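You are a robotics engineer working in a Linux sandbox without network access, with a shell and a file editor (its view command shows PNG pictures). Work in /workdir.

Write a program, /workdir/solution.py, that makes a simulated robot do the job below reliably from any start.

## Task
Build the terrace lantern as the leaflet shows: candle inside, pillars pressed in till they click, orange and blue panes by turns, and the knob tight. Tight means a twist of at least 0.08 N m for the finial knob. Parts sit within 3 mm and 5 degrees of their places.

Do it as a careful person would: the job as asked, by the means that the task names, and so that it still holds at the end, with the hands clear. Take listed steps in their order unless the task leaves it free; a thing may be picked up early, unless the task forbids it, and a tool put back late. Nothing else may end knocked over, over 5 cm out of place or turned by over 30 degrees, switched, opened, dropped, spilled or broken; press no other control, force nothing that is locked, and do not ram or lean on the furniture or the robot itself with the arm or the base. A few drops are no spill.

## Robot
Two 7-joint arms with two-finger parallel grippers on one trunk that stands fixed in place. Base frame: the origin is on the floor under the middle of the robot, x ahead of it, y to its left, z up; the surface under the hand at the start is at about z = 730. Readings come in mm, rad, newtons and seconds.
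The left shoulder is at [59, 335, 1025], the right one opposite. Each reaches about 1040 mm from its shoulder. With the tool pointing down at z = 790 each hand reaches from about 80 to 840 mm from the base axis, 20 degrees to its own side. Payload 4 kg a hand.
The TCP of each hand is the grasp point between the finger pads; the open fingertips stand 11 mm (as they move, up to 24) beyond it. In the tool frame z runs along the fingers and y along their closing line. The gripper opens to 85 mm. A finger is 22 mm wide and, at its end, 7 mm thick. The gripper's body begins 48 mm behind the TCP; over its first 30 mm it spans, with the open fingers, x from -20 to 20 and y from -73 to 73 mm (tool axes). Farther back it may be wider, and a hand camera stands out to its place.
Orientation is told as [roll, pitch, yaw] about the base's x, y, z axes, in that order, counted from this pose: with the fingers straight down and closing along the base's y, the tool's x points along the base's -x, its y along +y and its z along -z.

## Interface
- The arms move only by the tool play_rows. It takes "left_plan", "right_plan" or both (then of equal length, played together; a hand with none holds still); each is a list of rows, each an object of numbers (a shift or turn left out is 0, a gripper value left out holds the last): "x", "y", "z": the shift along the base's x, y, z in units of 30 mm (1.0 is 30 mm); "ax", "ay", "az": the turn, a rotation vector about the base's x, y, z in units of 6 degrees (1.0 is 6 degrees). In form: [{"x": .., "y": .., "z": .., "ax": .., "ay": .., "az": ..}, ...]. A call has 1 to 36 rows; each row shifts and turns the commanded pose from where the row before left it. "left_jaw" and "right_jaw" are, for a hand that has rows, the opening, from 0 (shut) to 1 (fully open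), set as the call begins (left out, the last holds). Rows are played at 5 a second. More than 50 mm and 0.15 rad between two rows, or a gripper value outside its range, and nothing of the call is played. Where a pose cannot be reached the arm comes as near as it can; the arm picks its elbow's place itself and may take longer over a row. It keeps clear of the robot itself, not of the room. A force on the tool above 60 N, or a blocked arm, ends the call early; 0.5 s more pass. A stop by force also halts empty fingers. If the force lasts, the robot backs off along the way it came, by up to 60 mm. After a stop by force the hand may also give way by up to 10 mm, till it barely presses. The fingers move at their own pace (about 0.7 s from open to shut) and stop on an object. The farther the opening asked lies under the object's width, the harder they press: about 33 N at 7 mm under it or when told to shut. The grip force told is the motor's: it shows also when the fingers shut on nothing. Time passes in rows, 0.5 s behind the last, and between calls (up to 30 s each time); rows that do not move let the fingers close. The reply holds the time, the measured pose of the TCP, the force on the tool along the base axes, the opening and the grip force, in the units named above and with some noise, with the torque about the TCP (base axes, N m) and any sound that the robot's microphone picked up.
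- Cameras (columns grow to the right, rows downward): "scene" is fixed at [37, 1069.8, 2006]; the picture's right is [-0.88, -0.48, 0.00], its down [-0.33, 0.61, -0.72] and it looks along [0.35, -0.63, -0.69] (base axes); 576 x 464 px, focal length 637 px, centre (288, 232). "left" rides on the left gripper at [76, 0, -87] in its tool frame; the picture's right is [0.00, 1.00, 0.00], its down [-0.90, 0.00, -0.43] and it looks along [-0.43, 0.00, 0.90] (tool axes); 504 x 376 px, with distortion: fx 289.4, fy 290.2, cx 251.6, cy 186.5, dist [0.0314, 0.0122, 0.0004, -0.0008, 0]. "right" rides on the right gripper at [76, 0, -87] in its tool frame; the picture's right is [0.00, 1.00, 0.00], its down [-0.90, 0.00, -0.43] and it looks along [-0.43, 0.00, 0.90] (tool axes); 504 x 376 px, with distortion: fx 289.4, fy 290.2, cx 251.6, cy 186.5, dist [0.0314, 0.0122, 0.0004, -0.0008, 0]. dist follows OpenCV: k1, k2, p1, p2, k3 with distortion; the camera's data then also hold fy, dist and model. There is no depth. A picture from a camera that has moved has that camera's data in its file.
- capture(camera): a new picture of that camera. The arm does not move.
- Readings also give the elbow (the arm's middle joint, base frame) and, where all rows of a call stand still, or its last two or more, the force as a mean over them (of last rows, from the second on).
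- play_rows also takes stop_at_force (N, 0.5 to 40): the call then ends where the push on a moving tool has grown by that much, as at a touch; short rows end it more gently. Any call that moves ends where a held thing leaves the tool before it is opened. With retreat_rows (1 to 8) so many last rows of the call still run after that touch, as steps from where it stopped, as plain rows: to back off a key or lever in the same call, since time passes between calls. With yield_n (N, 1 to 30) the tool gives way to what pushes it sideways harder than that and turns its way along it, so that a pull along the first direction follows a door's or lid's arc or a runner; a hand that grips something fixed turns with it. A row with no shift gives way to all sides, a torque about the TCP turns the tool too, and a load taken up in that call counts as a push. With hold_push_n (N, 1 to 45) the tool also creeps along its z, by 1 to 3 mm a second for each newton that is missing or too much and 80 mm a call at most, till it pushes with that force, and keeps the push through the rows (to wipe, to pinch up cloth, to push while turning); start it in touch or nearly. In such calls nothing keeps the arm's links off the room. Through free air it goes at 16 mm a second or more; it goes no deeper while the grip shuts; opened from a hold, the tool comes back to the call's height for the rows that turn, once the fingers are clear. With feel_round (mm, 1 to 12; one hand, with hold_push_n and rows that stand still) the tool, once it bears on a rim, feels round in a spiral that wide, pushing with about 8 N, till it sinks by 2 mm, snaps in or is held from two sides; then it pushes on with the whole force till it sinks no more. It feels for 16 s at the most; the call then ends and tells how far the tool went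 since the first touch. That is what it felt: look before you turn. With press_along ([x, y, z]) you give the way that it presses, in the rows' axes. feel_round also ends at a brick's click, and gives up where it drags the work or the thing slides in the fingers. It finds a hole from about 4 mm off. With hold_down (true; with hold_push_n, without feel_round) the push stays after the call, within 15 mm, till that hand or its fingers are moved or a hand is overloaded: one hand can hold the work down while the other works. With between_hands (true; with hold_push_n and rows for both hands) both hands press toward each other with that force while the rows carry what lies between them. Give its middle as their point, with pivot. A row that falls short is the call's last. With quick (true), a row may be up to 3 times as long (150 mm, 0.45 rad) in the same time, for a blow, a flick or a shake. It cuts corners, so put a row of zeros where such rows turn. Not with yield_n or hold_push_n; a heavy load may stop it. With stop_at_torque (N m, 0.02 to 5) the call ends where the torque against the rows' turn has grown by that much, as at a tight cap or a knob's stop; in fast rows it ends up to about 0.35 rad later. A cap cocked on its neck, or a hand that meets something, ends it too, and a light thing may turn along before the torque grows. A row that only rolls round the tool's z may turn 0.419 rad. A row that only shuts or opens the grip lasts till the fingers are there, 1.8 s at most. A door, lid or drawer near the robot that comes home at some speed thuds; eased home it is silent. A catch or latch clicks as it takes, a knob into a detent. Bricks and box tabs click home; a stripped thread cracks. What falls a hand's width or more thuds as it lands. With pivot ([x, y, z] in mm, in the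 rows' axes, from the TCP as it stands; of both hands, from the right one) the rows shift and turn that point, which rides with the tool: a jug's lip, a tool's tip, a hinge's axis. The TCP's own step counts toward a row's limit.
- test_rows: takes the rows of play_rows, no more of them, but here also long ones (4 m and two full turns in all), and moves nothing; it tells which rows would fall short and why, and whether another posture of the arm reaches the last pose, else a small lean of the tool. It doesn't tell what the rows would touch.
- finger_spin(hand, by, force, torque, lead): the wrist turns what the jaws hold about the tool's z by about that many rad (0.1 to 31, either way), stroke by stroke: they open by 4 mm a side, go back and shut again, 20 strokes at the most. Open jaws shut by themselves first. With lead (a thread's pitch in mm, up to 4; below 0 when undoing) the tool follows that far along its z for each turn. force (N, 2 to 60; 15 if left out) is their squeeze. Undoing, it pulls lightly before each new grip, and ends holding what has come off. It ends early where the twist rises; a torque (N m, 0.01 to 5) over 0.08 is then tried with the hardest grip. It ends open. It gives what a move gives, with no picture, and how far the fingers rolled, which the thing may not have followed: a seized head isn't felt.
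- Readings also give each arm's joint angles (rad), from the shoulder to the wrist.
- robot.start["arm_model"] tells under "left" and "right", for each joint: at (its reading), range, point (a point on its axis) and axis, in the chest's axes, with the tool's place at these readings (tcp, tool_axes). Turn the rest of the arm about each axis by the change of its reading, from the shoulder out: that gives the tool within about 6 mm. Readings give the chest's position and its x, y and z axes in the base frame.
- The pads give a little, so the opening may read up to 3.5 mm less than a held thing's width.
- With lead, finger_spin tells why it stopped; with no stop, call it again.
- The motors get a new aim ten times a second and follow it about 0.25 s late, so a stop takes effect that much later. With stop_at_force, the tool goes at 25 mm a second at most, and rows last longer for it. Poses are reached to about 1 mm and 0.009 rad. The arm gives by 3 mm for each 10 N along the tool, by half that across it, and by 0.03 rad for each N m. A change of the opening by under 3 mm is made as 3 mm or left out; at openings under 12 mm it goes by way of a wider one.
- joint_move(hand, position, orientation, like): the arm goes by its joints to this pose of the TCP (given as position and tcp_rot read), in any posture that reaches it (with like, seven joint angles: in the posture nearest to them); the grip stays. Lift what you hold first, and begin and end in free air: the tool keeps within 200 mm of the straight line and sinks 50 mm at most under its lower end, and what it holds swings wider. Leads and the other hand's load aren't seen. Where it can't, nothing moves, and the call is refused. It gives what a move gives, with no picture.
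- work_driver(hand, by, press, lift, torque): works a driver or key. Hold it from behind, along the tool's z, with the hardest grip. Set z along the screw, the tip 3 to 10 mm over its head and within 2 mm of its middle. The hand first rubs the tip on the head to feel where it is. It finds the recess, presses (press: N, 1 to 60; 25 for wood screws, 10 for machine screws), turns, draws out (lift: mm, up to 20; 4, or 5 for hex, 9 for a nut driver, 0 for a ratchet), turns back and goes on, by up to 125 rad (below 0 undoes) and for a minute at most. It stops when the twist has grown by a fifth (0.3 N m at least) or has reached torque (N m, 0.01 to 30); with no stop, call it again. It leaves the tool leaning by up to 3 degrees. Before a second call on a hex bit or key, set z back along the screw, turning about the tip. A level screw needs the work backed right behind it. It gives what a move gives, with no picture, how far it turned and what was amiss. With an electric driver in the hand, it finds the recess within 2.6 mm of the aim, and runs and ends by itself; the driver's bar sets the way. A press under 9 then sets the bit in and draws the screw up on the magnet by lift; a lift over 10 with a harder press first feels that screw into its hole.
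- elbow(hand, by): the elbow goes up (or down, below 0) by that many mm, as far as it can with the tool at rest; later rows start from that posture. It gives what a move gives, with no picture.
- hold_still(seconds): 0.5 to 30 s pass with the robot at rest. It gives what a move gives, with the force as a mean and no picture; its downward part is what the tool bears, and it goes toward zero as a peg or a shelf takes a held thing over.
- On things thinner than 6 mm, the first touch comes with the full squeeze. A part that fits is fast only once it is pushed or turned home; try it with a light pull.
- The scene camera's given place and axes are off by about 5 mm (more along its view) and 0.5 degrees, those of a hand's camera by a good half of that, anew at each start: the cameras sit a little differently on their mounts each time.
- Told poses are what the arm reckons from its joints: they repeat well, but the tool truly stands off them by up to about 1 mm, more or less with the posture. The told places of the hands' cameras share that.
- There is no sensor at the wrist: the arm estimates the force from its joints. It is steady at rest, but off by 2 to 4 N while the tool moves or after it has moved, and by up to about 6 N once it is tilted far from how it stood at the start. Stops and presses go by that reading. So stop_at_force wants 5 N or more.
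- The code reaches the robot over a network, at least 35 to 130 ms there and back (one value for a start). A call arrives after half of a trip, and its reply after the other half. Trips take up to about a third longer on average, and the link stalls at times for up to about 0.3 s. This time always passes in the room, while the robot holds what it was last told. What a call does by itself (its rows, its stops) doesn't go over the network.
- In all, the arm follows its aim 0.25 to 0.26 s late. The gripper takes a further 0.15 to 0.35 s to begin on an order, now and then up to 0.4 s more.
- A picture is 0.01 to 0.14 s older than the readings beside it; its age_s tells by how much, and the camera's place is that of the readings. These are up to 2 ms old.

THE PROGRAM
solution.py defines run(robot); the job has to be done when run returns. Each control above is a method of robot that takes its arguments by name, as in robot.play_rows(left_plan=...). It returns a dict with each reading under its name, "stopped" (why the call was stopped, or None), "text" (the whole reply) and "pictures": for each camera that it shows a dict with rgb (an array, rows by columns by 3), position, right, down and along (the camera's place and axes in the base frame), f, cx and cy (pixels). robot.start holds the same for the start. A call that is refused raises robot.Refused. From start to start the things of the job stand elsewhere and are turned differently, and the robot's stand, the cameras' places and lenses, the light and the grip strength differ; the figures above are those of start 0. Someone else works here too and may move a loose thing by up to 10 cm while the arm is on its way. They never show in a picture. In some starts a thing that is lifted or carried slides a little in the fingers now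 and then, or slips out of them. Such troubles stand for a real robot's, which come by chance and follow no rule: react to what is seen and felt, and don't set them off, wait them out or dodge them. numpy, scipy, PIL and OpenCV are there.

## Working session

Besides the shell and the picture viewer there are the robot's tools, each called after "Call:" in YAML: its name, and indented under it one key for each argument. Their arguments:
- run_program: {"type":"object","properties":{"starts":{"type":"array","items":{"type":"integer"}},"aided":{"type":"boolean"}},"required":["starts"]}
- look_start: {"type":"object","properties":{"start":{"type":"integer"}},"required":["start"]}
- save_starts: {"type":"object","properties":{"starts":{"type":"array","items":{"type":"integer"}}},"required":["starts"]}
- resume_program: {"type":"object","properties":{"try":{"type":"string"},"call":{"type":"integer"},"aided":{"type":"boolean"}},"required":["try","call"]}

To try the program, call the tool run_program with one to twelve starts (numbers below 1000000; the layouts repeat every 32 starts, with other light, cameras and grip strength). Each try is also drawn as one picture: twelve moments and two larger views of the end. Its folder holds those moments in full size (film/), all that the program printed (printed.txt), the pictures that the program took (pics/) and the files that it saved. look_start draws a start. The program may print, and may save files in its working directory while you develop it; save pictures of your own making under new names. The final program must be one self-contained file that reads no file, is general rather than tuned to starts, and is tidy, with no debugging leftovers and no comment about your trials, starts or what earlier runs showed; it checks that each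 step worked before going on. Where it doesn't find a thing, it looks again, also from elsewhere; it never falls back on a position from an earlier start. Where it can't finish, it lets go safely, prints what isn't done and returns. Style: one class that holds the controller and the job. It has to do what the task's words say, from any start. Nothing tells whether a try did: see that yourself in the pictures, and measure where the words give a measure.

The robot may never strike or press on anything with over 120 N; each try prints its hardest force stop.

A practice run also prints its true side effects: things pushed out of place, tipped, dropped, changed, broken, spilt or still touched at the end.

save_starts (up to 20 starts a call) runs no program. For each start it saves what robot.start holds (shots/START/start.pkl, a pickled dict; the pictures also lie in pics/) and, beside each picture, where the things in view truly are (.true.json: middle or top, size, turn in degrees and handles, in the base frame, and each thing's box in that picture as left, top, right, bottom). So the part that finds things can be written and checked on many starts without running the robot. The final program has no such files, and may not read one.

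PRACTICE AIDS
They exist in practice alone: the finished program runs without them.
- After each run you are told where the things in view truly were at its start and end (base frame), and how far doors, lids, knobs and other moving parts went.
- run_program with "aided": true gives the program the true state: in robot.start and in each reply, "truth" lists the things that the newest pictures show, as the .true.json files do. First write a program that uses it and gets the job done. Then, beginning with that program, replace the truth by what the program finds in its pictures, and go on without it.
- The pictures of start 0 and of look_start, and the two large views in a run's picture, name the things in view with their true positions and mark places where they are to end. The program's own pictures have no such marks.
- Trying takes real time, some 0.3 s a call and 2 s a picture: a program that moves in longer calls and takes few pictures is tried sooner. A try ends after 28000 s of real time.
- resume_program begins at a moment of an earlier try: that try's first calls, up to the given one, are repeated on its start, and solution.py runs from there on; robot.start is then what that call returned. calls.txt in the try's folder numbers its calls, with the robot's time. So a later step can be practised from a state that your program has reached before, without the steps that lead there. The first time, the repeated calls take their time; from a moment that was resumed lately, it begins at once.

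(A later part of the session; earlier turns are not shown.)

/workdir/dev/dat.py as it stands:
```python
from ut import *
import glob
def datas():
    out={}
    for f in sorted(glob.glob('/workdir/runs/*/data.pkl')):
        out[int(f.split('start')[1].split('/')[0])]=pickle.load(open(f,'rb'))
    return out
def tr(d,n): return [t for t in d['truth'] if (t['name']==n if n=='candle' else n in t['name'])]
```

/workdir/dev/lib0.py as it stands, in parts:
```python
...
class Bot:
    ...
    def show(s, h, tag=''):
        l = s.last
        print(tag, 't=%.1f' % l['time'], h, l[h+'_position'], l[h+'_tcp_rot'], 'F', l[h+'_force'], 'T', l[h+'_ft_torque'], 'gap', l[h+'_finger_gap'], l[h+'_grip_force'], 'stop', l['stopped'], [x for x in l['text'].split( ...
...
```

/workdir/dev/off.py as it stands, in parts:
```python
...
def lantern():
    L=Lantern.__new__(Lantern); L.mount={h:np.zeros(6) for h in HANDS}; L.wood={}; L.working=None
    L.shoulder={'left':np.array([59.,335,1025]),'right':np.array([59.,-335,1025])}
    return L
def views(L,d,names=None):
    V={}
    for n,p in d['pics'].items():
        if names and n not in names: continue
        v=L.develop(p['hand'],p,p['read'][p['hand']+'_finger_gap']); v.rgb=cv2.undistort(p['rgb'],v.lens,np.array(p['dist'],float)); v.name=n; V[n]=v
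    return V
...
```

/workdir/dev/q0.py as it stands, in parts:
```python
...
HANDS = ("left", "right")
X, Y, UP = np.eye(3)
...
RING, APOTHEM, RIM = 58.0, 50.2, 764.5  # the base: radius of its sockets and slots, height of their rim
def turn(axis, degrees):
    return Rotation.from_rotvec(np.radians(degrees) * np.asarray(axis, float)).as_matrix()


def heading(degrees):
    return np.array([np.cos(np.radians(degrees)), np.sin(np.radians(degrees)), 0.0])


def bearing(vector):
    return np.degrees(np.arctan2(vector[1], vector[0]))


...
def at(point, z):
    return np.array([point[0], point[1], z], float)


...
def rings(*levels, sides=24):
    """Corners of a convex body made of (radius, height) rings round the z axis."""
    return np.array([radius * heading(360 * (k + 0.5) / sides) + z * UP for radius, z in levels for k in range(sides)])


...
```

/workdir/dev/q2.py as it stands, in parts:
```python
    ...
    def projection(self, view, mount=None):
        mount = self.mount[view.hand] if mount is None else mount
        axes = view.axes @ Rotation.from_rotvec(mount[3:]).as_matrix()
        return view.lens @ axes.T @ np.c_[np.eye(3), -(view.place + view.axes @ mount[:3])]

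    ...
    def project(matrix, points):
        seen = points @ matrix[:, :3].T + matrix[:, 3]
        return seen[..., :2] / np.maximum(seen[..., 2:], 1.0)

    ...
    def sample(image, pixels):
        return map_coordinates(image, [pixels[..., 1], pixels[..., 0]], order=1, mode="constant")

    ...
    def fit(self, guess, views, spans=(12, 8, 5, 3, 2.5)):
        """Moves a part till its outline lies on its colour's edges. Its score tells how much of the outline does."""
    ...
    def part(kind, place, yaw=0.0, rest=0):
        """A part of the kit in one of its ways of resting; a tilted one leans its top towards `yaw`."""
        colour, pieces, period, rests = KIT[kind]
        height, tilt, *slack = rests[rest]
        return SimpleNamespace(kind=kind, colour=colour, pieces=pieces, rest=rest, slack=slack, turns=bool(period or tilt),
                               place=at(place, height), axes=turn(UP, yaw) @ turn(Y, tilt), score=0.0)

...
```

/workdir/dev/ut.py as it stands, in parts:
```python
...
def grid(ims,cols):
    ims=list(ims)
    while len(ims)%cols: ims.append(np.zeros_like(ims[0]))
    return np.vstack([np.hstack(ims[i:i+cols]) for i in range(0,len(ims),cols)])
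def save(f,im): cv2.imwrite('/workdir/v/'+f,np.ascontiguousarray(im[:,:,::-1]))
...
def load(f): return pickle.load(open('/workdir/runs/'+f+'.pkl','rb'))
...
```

View /workdir/v/a.png

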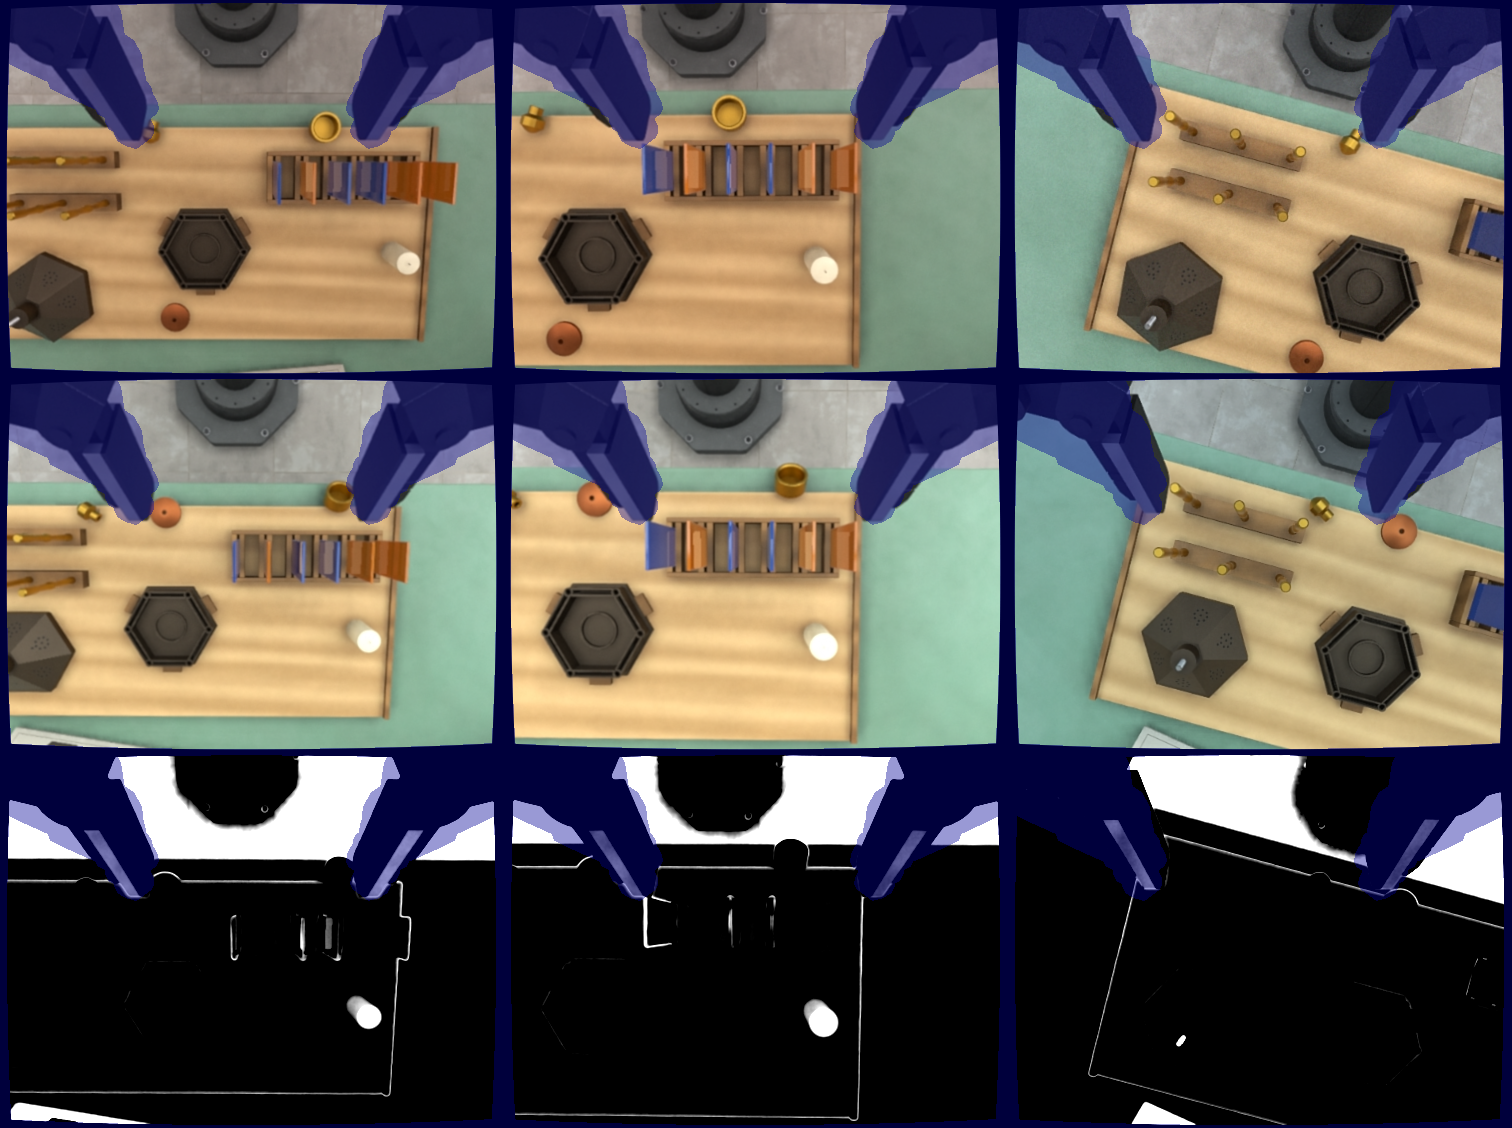

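```bash
cd /workdir/dev; cat lib1.py e3.py e5.py
```

```text
import numpy as np, cv2, pickle, time
from scipy.spatial.transform import Rotation as Rot
R0 = np.diag([-1., 1., -1.])
CAM = np.array([76., 0, -87])
def rz(a): return Rot.from_euler('z', a, degrees=True).as_matrix()
def ry(a): return Rot.from_euler('y', a, degrees=True).as_matrix()
def rx(a): return Rot.from_euler('x', a, degrees=True).as_matrix()
def down(yaw=0, pitch=0, roll=0): return rz(yaw) @ ry(pitch) @ rx(roll) @ R0
def tool(phi, th): return rz(phi) @ ry(-th) @ np.diag([1., -1., -1.])
def rv(R): return Rot.from_matrix(R).as_rotvec()
def mr(w): return Rot.from_rotvec(w).as_matrix()
SH={'left':np.array([59.,335,1025]),'right':np.array([59.,-335,1025])}
def reach(h,p,R): return np.linalg.norm(np.array(p)-R[:,2]*309.5-SH[h])
class Bot:
    def __init__(s, robot):
        s.r = robot; s.last = robot.hold_still(seconds=0.5)
        s.cmd = {h: s.pose(h) for h in ('left','right')}
    def pose(s, h):
        return np.array(s.last[h+'_position'], float), Rot.from_euler('xyz', s.last[h+'_tcp_rot']).as_matrix() @ R0
    def say(s,h,tag=''):
        l=s.last
        ex=[x[:12] if 'force on the tool changed' in x else x[:150] for x in l['text'].split('\n') if not x.startswith(('left_','right_','chest','time')) and 'joints allow' not in x]
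        print(tag,'t=%.1f'%l['time'],l[h+'_position'],'F',l[h+'_force'],'T',l[h+'_ft_torque'],'gap',l[h+'_finger_gap'],l[h+'_grip_force'],ex or '')
    def play(s, h, rows, jaw=None, contact=False, **k):
        for i in range(0, len(rows), 36):
            a = {h+'_plan': [dict(zip(('x','y','z','ax','ay','az'), map(float, np.r_[r[:3]/30, np.degrees(r[3:])/6]))) for r in rows[i:i+36]]}
            if jaw is not None: a[h+'_jaw'] = float(np.clip(jaw/85, 0, 1))
            s.last = s.r.play_rows(**a, **k)
            p,R=s.cmd[h]
            for r in rows[i:i+36]: p=p+r[:3]; R=mr(r[3:])@R
            q,Q=s.pose(h)
            bad='out of reach' in s.last['text']
            if bad: s.say(h,'!!REACH')
            if s.last['stopped'] or bad or 'hold_push_n' in k or 'yield_n' in k or 'pivot' in k: s.cmd[h]=(q,Q); break
            if not contact:
                g=0.2 if np.linalg.norm(q-p)<1.8 else 1.0
                if g==1: print('   resync',h,(q-p).round(1))
                p=p+g*(q-p); R=mr(g*rv(Q@R.T))@R
            s.cmd[h]=(p,R)
        return s.last
    def rows(s, h, p, R=None, step=40, ang=0.13, still=0):
        p0, Ra = s.cmd[h]
        d = np.array(p, float) - p0
        w = np.zeros(3) if R is None else rv(R @ Ra.T)
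        n = int(max(1, np.ceil(np.linalg.norm(d)/step), np.ceil(np.linalg.norm(w)/ang)))
        return [np.r_[d,w]/n]*n + [np.zeros(6)]*still
    def go(s, h, p, R=None, jaw=None, step=40, ang=0.13, still=0, **k):
        return s.play(h, s.rows(h, p, R, step, ang, still), jaw, **k)
    def rel(s, h, d, jaw=None, step=40, still=0, **k):
        return s.go(h, s.cmd[h][0]+np.array(d), None, jaw, step, still=still, **k)
    def jaw(s, h, w, n=1): return s.play(h, [np.zeros(6)]*n, w)
    def hold(s,t=0.5): s.last=s.r.hold_still(seconds=t)
    def fine(s,h,p,R,off=(0,0,0),n=4,tol=0.3):
        p=np.array(p,float); off=np.array(off,float); loc=R.T@off
        s.go(h,p,R,still=1)
        for i in range(n):
            q,Q=s.pose(h); e=p+off-q-Q@loc
            if np.linalg.norm(e[:2])<tol: break
            s.rel(h,0.7*e,still=1)
        q,Q=s.pose(h)
        return (p+off-q-Q@loc).round(2),i
    def snap(s, h, name=None):
        pic = s.r.capture(camera=h)['pictures'][h]
        if name:
            rec = dict(pic); rec['read'] = {k:v for k,v in s.last.items() if k!='pictures'}
            pickle.dump(rec, open(name+'.pkl','wb'))
        return pic
    def look(s, h, tgt, dist, R, name=None):
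        ax = R @ np.array([-0.4297, 0, 0.903])
        s.go(h, np.array(tgt) - ax*dist - R @ CAM, R, still=1)
        return s.snap(h, name)
Z=np.zeros(6)
B=np.array([693.7,-10.2])
def sock(a): return B+58*np.array([np.cos(np.radians(a)),np.sin(np.radians(a))])
def run(robot):
    b = Bot(robot)
    b.play('right',b.rows('right',[430,-400,1050],down())+[{'az':-3.75}]*8)
    h='left'
    b.play(h,b.rows(h,[450,300,1050],down())+[{'az':3.75}]*8)
    R=tool(-15,22); p=np.array([699,190,830.])
    b.go(h,p,R,jaw=60); print(err(b,h,p,R),b.last['left_joint angles'])
    for i in range(4): hold(b); print(' hold',err(b,h,p,R))
    for i in range(2): b.play(h,[{'x':0.}]); print(' zero',err(b,h,p,R))
    for i in range(4): b.go(h,p,R); print(' corr',err(b,h,p,R)); hold(b); print('   hold',err(b,h,p,R))
    for i in range(4): b.play(h,[{'x':0.3/30}]); print(' +0.3',err(b,h,p,R))
    for i in range(4): b.play(h,[{'ay':0.2/6}]); print(' +0.2deg',err(b,h,p,R))
    for i in range(3):
        b.go(h,p+[30,20,40],R,still=2); print(' away',err(b,h,p+[30,20,40],R)); b.go(h,p,R,still=2); print(' back',err(b,h,p,R))
    print(fine(b,h,[699,190,776],R)); b.snap(h,'cup0')
    b.jaw(h,30); short(b,h,'grip'); b.snap(h,'cup1')
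    b.rel(h,[0,0,40]); short(b,h,'lift'); b.snap(h,'cup2')
    b.go(h,[693.5,-10,816],R); print(fine(b,h,[693.5,-10,792],R)); b.snap(h,'cup3')
    b.rel(h,[0,0,-20],step=2,stop_at_force=6); short(b,h,'down'); hold(b); short(b,h)
    b.jaw(h,52); b.rel(h,[0,0,60]); b.snap(h,'cup4')
    b.go(h,[699,265,840],R); fine(b,h,[699,265,798],R); b.snap(h,'can0')
    b.jaw(h,22); short(b,h,'grip'); b.rel(h,[0,0,50]); b.snap(h,'can1')
    b.go(h,[693.5,-10,848],R); print(fine(b,h,[693.5,-10,830],R)); b.snap(h,'can2')
    b.rel(h,[0,0,-35],step=2,stop_at_force=6); short(b,h,'down'); hold(b); short(b,h)
    b.jaw(h,45); b.rel(h,[0,0,60]); b.snap(h,'can3')
    b.go(h,[560,250,950],R)
    h='right'
    R=tool(20,20)
    b.go(h,[624,-145,900],R,jaw=30); print(b.last['right_joint angles']); fine(b,h,[624,-145,843],R); b.snap(h,'pil0')
    b.jaw(h,0); short(b,h,'grip'); b.snap(h,'pil1')
    b.rel(h,[0,0,20],step=5); short(b,h,'lift'); b.rel(h,[0,0,50]); b.snap(h,'pil2')
    S=np.array([693.5-50.2,-10-29])
    b.go(h,[*S,913],R); print(fine(b,h,[*S,864],R)); b.snap(h,'pil3')
    b.snap('scene','sc1')
    b.rel(h,[0,0,-25],step=1.5,stop_at_force=6); short(b,h,'down'); hold(b); short(b,h); b.snap(h,'pil4')
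    for i in range(14):
        b.play(h,[{'z':-1/30},{'z':0.},{'z':0.}]); short(b,h,' push')
        if b.last['right_force'][2]>48: break
    b.snap(h,'pil5')
    b.jaw(h,25); b.rel(h,[0,0,50]); b.snap(h,'pil6')
def run(robot):
    b = Bot(robot)
    h='right'
    R=tool(20,20)
    DN=[0,0,-1]
    for k,(src,a,off) in enumerate([((564,-145),30,(0,0)),((624,-205),330,(0,0)),((564,-205),90,(-2.5,0)),((624,-265),270,(0,-3)),((564,-265),150,(0,0))]):
        p=b.cmd[h][0]; b.go(h,[p[0],p[1],900]); b.go(h,[*src,900],R,jaw=30); b.go(h,[*src,843],R)
        b.jaw(h,0); b.rel(h,[0,0,20],step=10); b.rel(h,[0,0,110])
        S=sock(a)+off
        b.go(h,[*S,975],R); print(k,off,b.fine(h,[*S,864],R,(0,0,-95),n=1))
        b.rel(h,[0,0,-25],step=4,stop_at_force=5); b.say(h,'down')
        if b.pose(h)[0][2]>853:
            b.play(h,[Z]*2,hold_push_n=20,feel_round=5,press_along=DN); b.say(h,'feel')
        for F in (16,22):
            if 'snap' in b.last['text']: break
            b.rel(h,[0,0,-24],step=2,stop_at_force=F); b.say(h,'press%d'%F)
        b.jaw(h,25); b.say(h,'open')
    b.rel(h,[0,0,60]); b.look(h,[*B,800],230,tool(20,25),'pils')
    b.go(h,[500,-330,950],R)
    h='left'
    th=25
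    for k,(y,a,phi,off) in enumerate([(128,240,-30,(0,0)),(242,120,30,(1.2,0)),(280,0,None,(0,0)),(90,180,-90,(0,1.5)),(166,60,-30,(-1.2,0)),(204,300,30,(1,-1.5))]):
        n=np.array([np.cos(np.radians(a)),np.sin(np.radians(a))])
        C=B+50.2*n+off[1]*n+off[0]*np.array([-n[1],n[0]])
        if phi is None: Rp=tool(-90,th); Rq=tool(0,th); z=849-9+24; w=62; wc=30
        else: Rp=tool(0,th+5); Rq=tool(phi,th+5); z=849; w=22; wc=0
        p=b.cmd[h][0]; b.go(h,[p[0],p[1],900]); b.go(h,[589,y,900],Rp,jaw=w); b.go(h,[589,y,z],Rp)
        b.jaw(h,wc); b.rel(h,[0,0,25],step=10); b.rel(h,[0,0,100])
        b.go(h,[*C,z+125],Rq); print(k,a,off,b.fine(h,[*C,z+25],Rq,(0,0,745-z),n=1)); b.say(h,'over')
        b.rel(h,[0,0,-25],step=4,stop_at_force=5); dz=b.pose(h)[0][2]-z; b.say(h,'down %.1f'%dz)
        if dz>18:
            p0=b.pose(h)[0]; t=np.array([-n[1],n[0],0]); n3=np.r_[n,0]
            for sweep in [(t,2.0),(n3,2.0),(t+n3*.6,2.5),(t-n3*.6,2.5)]:
                e=sweep[0]*sweep[1]
                pts=np.array([b.cmd[h][0]]+[p0+[0,0,-3.5]+e*u for u in (0,.33,.66,1,1,.66,.33,0,-.33,-.66,-1,-1,-.5,0)])
                b.play(h,[np.r_[d,0,0,0] for d in np.diff(pts,axis=0)],contact=True); b.say(h,'  sweep %.1f'%(b.pose(h)[0][2]-z))
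                if b.pose(h)[0][2]<p0[2]-2: break
            b.rel(h,[0,0,-25],step=4,stop_at_force=5); b.say(h,'down2 %.1f'%(b.pose(h)[0][2]-z))
        b.jaw(h,w-8 if phi is not None else w); b.say(h,'open'); b.rel(h,[0,0,50])
    b.look(h,[*B,800],230,tool(-20,25),'panes')
    b.go(h,[500,300,980],tool(-15,22))
    h='right'
    R=tool(20,20)
    b.go(h,[734,-225,900],R,jaw=50); b.go(h,[734,-225,814],R,still=1); b.snap(h,'r0'); b.jaw(h,15); b.say(h,'grip'); b.snap(h,'r1')
    b.rel(h,[0,0,170]); b.hold(); b.say(h,'lifted'); b.snap(h,'r2')
    b.go(h,[600,-80,1020],R); b.go(h,[600,-80,1020],rx(65)@R,ang=0.08,still=1)
    C=np.array([600,-80,1020])+rx(65)@[0,0,-69]
    b.look('left',C,230,tool(-75,80),'under0'); b.look('left',C,200,tool(-55,90),'under1'); b.go('left',[500,300,980],tool(-15,22))
    b.go(h,[600,-80,1020],R,ang=0.08); b.go(h,[*B,980],R); print(b.fine(h,[*B,932],R,(0,0,-69),n=2)); b.snap(h,'r3'); b.snap('scene','sc2')
    b.rel(h,[0,0,-25],step=3,stop_at_force=6); b.say(h,'down'); b.snap(h,'r4')
    b.jaw(h,45); b.rel(h,[0,0,50],still=1); b.snap(h,'r5')
    b.go(h,[560,-100,980],R)
```

```bash
cd /workdir/dev; cat e6.py e7.py; ls ../runs; grep -rh "test_rows\|would" ../runs/*/printed.txt | head; grep -l test_rows *.py
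```

```text
FL=np.diag([-1.,-1,1])
def dirv(a): return np.array([np.cos(np.radians(a)),np.sin(np.radians(a)),0])
def run(robot):
    b = Bot(robot)
    h='right'
    C=np.array([521,-99,745.])
    b.go(h,[500,-150,950],tool(20,20),jaw=85)
    b.look(h,C+[0,0,4],150,tool(10,85)@FL@FL,'cs0') if False else None
    R=tool(10,15)
    b.go(h,[521,-99,830],R,jaw=60,still=1); b.snap(h,'c0'); b.go(h,[521,-99,775],R,still=1); b.go(h,[521,-99,769],R,step=3,still=1); b.say(h,'at'); b.snap(h,'c1')
    b.jaw(h,30); b.say(h,'grip'); b.snap(h,'c2'); b.rel(h,[0,0,150],still=1); b.say(h,'up'); b.snap(h,'c3')
    b.go(h,[530,20,950],R,still=1)
    b.look('left',[530,20,930],170,tool(-25,110),'cs1'); b.go('left',[480,300,980],tool(-15,22))
    b.go(h,[550,10,780],R); b.rel(h,[0,0,-20],step=3,stop_at_force=5); b.say(h,'laid'); b.jaw(h,60); b.rel(h,[0,0,50],still=1); b.snap(h,'c4')
    b.go(h,[550,10,776],R); b.rel(h,[0,0,-15],step=2,stop_at_force=5); b.say(h,'touch'); b.rel(h,[0,0,1.5],still=1); b.say(h,'at')
    b.jaw(h,30); b.say(h,'grip'); b.snap(h,'c5'); b.rel(h,[0,0,220],still=1); b.say(h,'up'); b.snap(h,'c6')
    R=tool(25,15)
    b.go(h,[*B,985],R,still=1); b.snap(h,'c7'); print(b.fine(h,[*B,957],R,(0,0,-20),n=2)); b.snap(h,'c8')
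    b.rel(h,[0,0,-35],step=3,stop_at_force=5); b.say(h,'down'); b.snap(h,'c9')
    b.jaw(h,60); b.rel(h,[0,0,50],still=1); b.snap(h,'c10')
    b.go(h,[560,-100,980],R)
    K=np.array([591.7,-51.9,757])
    R=tool(104,45)
    b.go(h,[560,-100,900],R,jaw=44,still=1); b.say(h,'pre'); print(b.last['right_joint angles'])
    P=K-R[:,2]*14
    b.go(h,P-R[:,2]*50,R,still=1); b.snap(h,'k0'); b.go(h,P,R,step=10,still=1); b.say(h,'at'); b.snap(h,'k1')
    b.jaw(h,10); b.say(h,'grip'); b.snap(h,'k2'); b.rel(h,[-20,-20,40],still=1); b.snap(h,'k3')
    K=np.array([555,-35,757.]); R=tool(0,45); P=K-R[:,2]*14
    b.go(h,P+[0,0,20],R); b.rel(h,[0,0,-28],step=3,stop_at_force=5); b.say(h,'laid'); b.jaw(h,44); b.rel(h,-R[:,2]*50,still=1); b.snap(h,'k4')
    b.go(h,[480,-100,950],tool(10,25))
FL=np.diag([-1.,-1,1])
def dirv(a): return np.array([np.cos(np.radians(a)),np.sin(np.radians(a)),0])
def spin(b,h,C,deg,dz=0,ang=8,still=0,**k):
    n=int(np.ceil(abs(deg)/ang)); p=b.cmd[h][0]; rows=[]
    for i in range(n):
        q=C+rz(deg/n)@(p-C)+[0,0,dz/n]; rows.append(np.r_[q-p,0,0,np.radians(deg/n)]); p=q
    return b.play(h,rows+[Z]*still,**k)
def roll(b,h,deg):
    n=int(np.ceil(abs(deg)/23)); z=b.cmd[h][1][:,2]
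    b.play(h,[np.r_[0,0,0,z*np.radians(deg/n)]]*n)
def yaw(b,h):
    y=b.pose(h)[1][:,1]; return np.degrees(np.arctan2(y[0],-y[1]))
def run(robot):
    b = Bot(robot)
    h='right'
    gap=lambda:b.last[h+'_finger_gap']
    roll(b,h,180)
    S=np.array([734.,-225,0])
    R=tool(10,12)
    b.go(h,[522,-99,830],R,jaw=51); b.go(h,[522,-99,776],R,still=1); b.go(h,[522,-99,764],R,step=2,stop_at_force=5); b.say(h,'at')
    b.jaw(h,30); b.say(h,'grip'); b.rel(h,[0,0,30],step=6); b.say(h,'lift'); b.rel(h,[0,0,120],step=20,still=1); b.snap(h,'c3')
    if gap()<40: return
    b.go(h,S+[0,0,900],R,still=1); b.snap(h,'c7')
    for off in ((2,0),(0,1.2),(0,0)):
        print(off,b.fine(h,S+[*off,854],R,(0,0,-20),n=2)); b.snap(h,'c8')
        b.rel(h,[0,0,-35],step=2,stop_at_force=5); b.say(h,'down'); b.snap(h,'c9_%d'%(10*sum(off)))
        if b.pose(h)[0][2]<835: break
        b.rel(h,[0,0,854-b.pose(h)[0][2]],step=5)
    if b.pose(h)[0][2]>840:
        b.rel(h,[0,0,-35],step=2,stop_at_force=5)
        b.play(h,[Z]*2,hold_push_n=8,feel_round=4,press_along=[0,0,-1]); b.say(h,'feel')
        b.rel(h,[0,0,-35],step=3,stop_at_force=5); b.say(h,'down')
    b.jaw(h,60); b.rel(h,[0,0,60],still=1); b.snap(h,'c10')
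    K=np.array([591.7,-51.9,757]); R=tool(104,0)
    b.go(h,K+[0,0,150],tool(50,5),jaw=44); b.go(h,K+[0,0,50],R,still=1); b.go(h,K+[0,0,13],R,step=10,still=1); b.say(h,'at')
    b.jaw(h,10); b.say(h,'grip'); b.rel(h,[0,0,15],step=5)
    K=np.array([580,-35,757.]); al=25; R=tool(al,0)
    b.go(h,K+[0,0,20],R); b.rel(h,[0,0,-15],step=2,stop_at_force=5); b.say(h,'laid'); b.jaw(h,44); b.rel(h,[0,0,130],still=1)
    R=tool(al,50); P=K-9*dirv(al)+[0,0,12.2]
    b.go(h,P+[0,0,120],R,still=1); print(b.last['right_joint angles'])
    b.go(h,P+[0,0,40],R,still=1); b.snap(h,'k3'); b.say(h,'above')
    b.go(h,P,R,step=10,still=1); b.say(h,'at')
    b.jaw(h,10); b.say(h,'grip'); b.snap(h,'k4'); b.rel(h,[0,0,30],step=6); b.say(h,'lift'); b.rel(h,[0,0,140],step=20)
    if gap()<20: return
    ph=55
    b.go(h,[690,-150,940],tool(ph,45)); print(b.last['right_joint angles']); roll(b,h,180); print(b.last['right_joint angles'])
    R=tool(ph,40)@FL; P=S-12.2*dirv(ph); u=dirv(ph); v=dirv(ph+90)
    b.go(h,P+[0,0,900],R,still=1); b.snap(h,'k5'); print(b.last['right_joint angles'])
    for i,off in enumerate(((0,2.5),(0,-1.7),(1.7,0),(-1.7,0),(0,1),(0,0))):
        print(off,b.fine(h,P+off[0]*u+off[1]*v+[0,0,859],R,12.2*u+[0,0,-28],n=2)); b.snap(h,'k6_%d'%i)
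        b.rel(h,[0,0,-15],step=1.5,stop_at_force=5); b.say(h,'down'); b.snap(h,'k7_%d'%i)
        z0=b.pose(h)[0][2]
        if gap()<20: return
        if i<5: b.rel(h,[0,0,859-z0],step=5)
    b.jaw(h,42); b.hold(); b.snap(h,'k8'); b.rel(h,[0,0,30],still=1); b.snap(h,'k9'); roll(b,h,-180)
    th=15; a0,a1=70,-50
    b.go(h,S-4*dirv(a0)+[0,0,z0+30],tool(a0,th)); z=z0
    for k in range(30):
        b.go(h,S-4*dirv(a0)+[0,0,z],tool(a0,th),still=1)
        if k%3==0: b.snap(h,'s%02d'%k)
        b.jaw(h,10); b.say(h,'%d grip'%k)
        if gap()<20: return
        if k<3: b.rel(h,[0,0,-2],contact=True)
        spin(b,h,S,a1-a0,contact=True,stop_at_torque=0.3); y=yaw(b,h); b.say(h,'  turn %.0f'%y)
        b.jaw(h,38); b.say(h,'  open')
        if k%3==0: b.snap(h,'t%02d'%k)
        spin(b,h,S,a0-y,ang=20,quick=True)
        z-=0.25
002_start1
004_start1
005_start1
006_start1
007_start1
008_start1
009_start1
010_start1
011_start1
012_start1
013_start1
014_start1
015_start20
015_start3
016_start100
016_start101
016_start102
016_start103
016_start109
016_start110
016_start115
016_start119
016_start122
016_start123
016_start125
016_start96
```

```bash
cd /workdir/dev; python - <<'E'
s=open('q2.py').read()
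s+='''
    def sockets(self, base):
        return np.array([at(base.place + RING * base.axes @ heading(30 + 60 * k), RIM) for k in range(6)])

    def spot_sockets(self, view, base, span):
        """Pixels of the base's six sockets, each a dark hole in a lighter ring, and how plainly they show."""
        matrix, light = self.projection(view), view.maps["light"]
        circle = rings((1, 0))
        floor = np.median(self.sample(light, self.project(matrix, at(base.place, 749) + 32 * circle)))
        light = np.minimum(light / (floor + 1e-3), 1.3)
        pixels, plainness = [], []
        for socket in self.sockets(base):
            best = self.project(matrix, socket)
            ring, *hole = (self.project(matrix, socket + radius * circle) - best for radius in (4.9, 3.0, 1.5))
            for stride, count in ((0.5, 2 * span), (0.1, 5)):
                tries = best + stride * np.mgrid[-count:count + 1, -count:count + 1].reshape(2, -1, 1).transpose(1, 2, 0)
                contrast = self.sample(light, tries + ring).mean(1) - self.sample(light, tries + np.vstack(hole)).mean(1)
                best = tries[contrast.argmax(), 0]
            pixels.append(best)
            plainness.append(contrast.max() * (self.sample(view.free, best + ring).min() > 0.99))
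        return np.array(pixels), np.array(plainness)

    def calibrate(self, hand, base, views):
        """Finds how the camera sits on its hand, and where the base stands, from the sockets in several views."""
        def moved(change):
            return SimpleNamespace(**{**vars(base), "place": base.place + [*change[:2], 0], "axes": turn(UP, change[2]) @ base.axes})

        def misfit(unknown):
            sockets = self.sockets(moved(unknown[6:]))
            errors = [(self.project(self.projection(view, unknown[:6]), sockets) - pixels) * (plain[:, None] > 0.12)
                      for view, (pixels, plain) in zip(views, spots)]
            return np.r_[np.ravel(errors), unknown[:6] / [6, 6, 12, 0.02, 0.02, 0.02]]

        unknown = np.r_[self.mount[hand], 0, 0, 0]
        for _ in range(2):
            spots = [self.spot_sockets(view, self.fit(base, [view]), 3) for view in views]
            result = least_squares(misfit, unknown, loss="soft_l1", x_scale="jac")
            unknown = result.x
            self.mount[hand] = unknown[:6]
        self.dbg = spots, result.fun[:-6].reshape(-1, 6, 2)
        return moved(unknown[6:])
'''
open('q2.py','w').write(s)
E
cat > g8.py <<'E'
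from off import *
import sys
D=datas(); M={}
for s,d in D.items():
    L=lantern()
    for h in HANDS:
        V=views(L,d,[h+'_cal%d'%i for i in range(6)]+[h+'_survey']); vs=list(V.values())[1:]
        b=L.fit(L.part('base',d['origin']+[694,-10,0]),vs[:1])
        t0=time.time(); b=L.calibrate(h,b,vs); sp,res=L.dbg; M[s,h]=L.mount[h]
        pl=np.array([p[1] for p in sp]); 
        print(s,h[0],'%.1fs'%(time.time()-t0),(b.place-d['origin'])[:2].round(1),'%.2f'%bearing(b.axes[:,0]),L.mount[h][:3].round(1),np.degrees(L.mount[h][3:]).round(2),'plain',np.sort(pl.ravel())[[0,2,18]].round(2),'rms',np.sqrt((res**2).mean()).round(2),'in',(res-res.mean(1,keepdims=True)).std().round(2))
pickle.dump(M,open('mounts.pkl','wb'))
E
python g8.py
```

```text
20 l 0.2s [694.4 -10.5] -0.00 [0.2 3.  2.7] [-0.11  0.28  0.08] plain [0.57 0.59 0.68] rms 0.27 in 0.14
20 r 0.2s [694.2  -9.5] -0.14 [-0.9 -1.9  2.6] [-0.09 -0.07  0.07] plain [0.56 0.59 0.71] rms 0.3 in 0.13
3 l 0.2s [694.1  -9.7] 0.01 [-2.2 -1.4  1.7] [-0.34 -0.06  0.11] plain [0.51 0.56 0.66] rms 0.24 in 0.16
3 r 0.2s [694.4  -9.5] -0.22 [-3.5 -0.3  2.6] [ 0.09  0.09 -0.22] plain [0.47 0.56 0.66] rms 0.28 in 0.17
100 l 0.2s [695.1 -10.6] -0.08 [-5.7  2.3  1.2] [-0.38 -0.38  0.  ] plain [0.51 0.54 0.66] rms 0.22 in 0.17
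100 r 0.2s [694.5  -9.7] -0.10 [-0.7 -2.3  2.8] [ 0.04 -0.05  0.03] plain [0.36 0.46 0.58] rms 0.3 in 0.2
101 l 0.2s [693.3 -10.5] 0.34 [ 0.8 -3.   4.7] [-0.1  -0.07  0.08] plain [0.42 0.43 0.58] rms 0.3 in 0.18
101 r 0.2s [694.2 -10.7] 0.10 [-0.7 -1.1  6.7] [0.29 0.39 0.12] plain [0.45 0.51 0.65] rms 0.2 in 0.19
102 l 0.2s [693.5 -11.5] -0.03 [-1.4  0.5  4.7] [0.19 0.33 0.03] plain [0.49 0.51 0.63] rms 0.23 in 0.15
102 r 0.2s [693.6 -10.3] -0.07 [-0.5  0.1  4.5] [-0.19  0.06 -0.04] plain [0.5  0.58 0.68] rms 0.2 in 0.15
103 l 0.2s [693.8 -11.1] -0.09 [-0.5  1.4 -3.9] [ 0.01 -0.16  0.06] plain [0.52 0.6  0.7 ] rms 0.28 in 0.16
103 r 0.2s [694.2 -10.7] -0.24 [-1.9 -1.3  1.8] [-0.19 -0.15  0.12] plain [0.5  0.54 0.66] rms 0.23 in 0.19
109 l 0.2s [692.2  -9.3] -0.22 [-1.9  0.6 -0.9] [-0.14  0.13  0.14] plain [0.59 0.6  0.7 ] rms 0.2 in 0.13
109 r 0.2s [693.7  -9.9] -0.13 [ 0.6  2.9 -2.1] [0.23 0.25 0.14] plain [0.37 0.41 0.54] rms 0.2 in 0.17
110 l 0.2s [694.  -11.2] -0.11 [-0.8 -2.3 -2.1] [-0.41  0.33  0.09] plain [0.51 0.55 0.66] rms 0.18 in 0.17
110 r 0.2s [694.5 -10.5] -0.22 [0.3 0.1 4.2] [0.28 0.37 0.44] plain [0.37 0.41 0.53] rms 0.27 in 0.22
115 l 0.2s [693.7  -9. ] 0.03 [-0.9  2.6 -4.7] [-0.08  0.26  0.01] plain [0.52 0.6  0.71] rms 0.21 in 0.13
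115 r 0.2s [693.8 -10.5] -0.60 [-1.8 -0.5  2. ] [0.21 0.13 0.16] plain [0.44 0.49 0.59] rms 0.55 in 0.19
119 l 0.2s [694.1 -10.5] -0.01 [0.3 1.4 2.1] [0.2  0.1  0.06] plain [0.45 0.45 0.58] rms 0.23 in 0.16
119 r 0.2s [695.4  -9.5] -0.24 [-2.7 -1.1  2. ] [ 0.2  -0.02 -0.09] plain [0.43 0.51 0.64] rms 0.22 in 0.16
122 l 0.2s [692.4  -8.9] 0.37 [ 1.5 -0.1  1.8] [-0.14 -0.03  0.09] plain [0.52 0.53 0.65] rms 0.29 in 0.18
122 r 0.2s [693.3 -10.1] -0.02 [0.6 1.1 3.3] [0.06 0.15 0.12] plain [0.37 0.42 0.56] rms 0.28 in 0.19
123 l 0.2s [692.8 -10.8] -0.12 [-0.3  1.2  0.4] [-0.11  0.31 -0.  ] plain [0.42 0.46 0.57] rms 0.19 in 0.16
123 r 0.2s [693.  -10.5] -0.09 [ 2.9 -2.7  0.3] [-0.17  0.23  0.09] plain [0.54 0.58 0.69] rms 0.35 in 0.15
125 l 0.2s [693.1  -9.9] -0.04 [-0.8  0.6  3.2] [-0.26  0.01 -0.03] plain [0.6  0.62 0.72] rms 0.2 in 0.14
125 r 0.2s [694.2 -10.5] -0.19 [2.  2.2 0.1] [ 0.11  0.02 -0.23] plain [0.47 0.51 0.64] rms 0.15 in 0.12
96 l 0.2s [695.  -10.3] -0.07 [ 0.6 -0.1  1.5] [ 0.11  0.15 -0.22] plain [0.52 0.58 0.71] rms 0.18 in 0.12
96 r 0.2s [693.7  -8.7] -0.08 [-0.8 -1.2  0.3] [-0.04 -0.03 -0.1 ] plain [0.38 0.38 0.52] rms 0.2 in 0.16
```

```bash
cd /workdir/dev; cat > g9.py <<'E'
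from off import *
D=datas(); M=pickle.load(open('mounts.pkl','rb')); ims=[]; res=[]
for s,d in D.items():
    L=lantern()
    for h in HANDS:
        L.mount[h]=M[s,h]; row=[]; r=[]
        n=h+'_survey'; v=views(L,d,[n])[n]; rd=d['pics'][n]['read']
        P=np.array(rd[h+'_position']); R=Rot.from_euler('xyz',rd[h+'_tcp_rot']).as_matrix()@R0
        for sg in (-1,1):
            U,W=np.meshgrid(np.arange(-8,8,0.15)+sg*rd[h+'_finger_gap']/2,np.arange(-16,18,0.15))
            uv=L.project(L.projection(v),P+np.stack([W,U,0*U+11],-1)@R.T).astype(np.float32)
            im=cv2.remap(v.rgb,uv[...,0],uv[...,1],cv2.INTER_CUBIC)
            cv2.line(im,(53,0),(53,300),(0,255,0),1)
            for w in (-11,11): cv2.line(im,(0,int((w+16)/.15)),(200,int((w+16)/.15)),(0,255,0),1)
            row.append(im)
        ims.append(np.hstack(row))
save('a.png',grid(ims,7))
E
python g9.py
```

```text
(no output)
```

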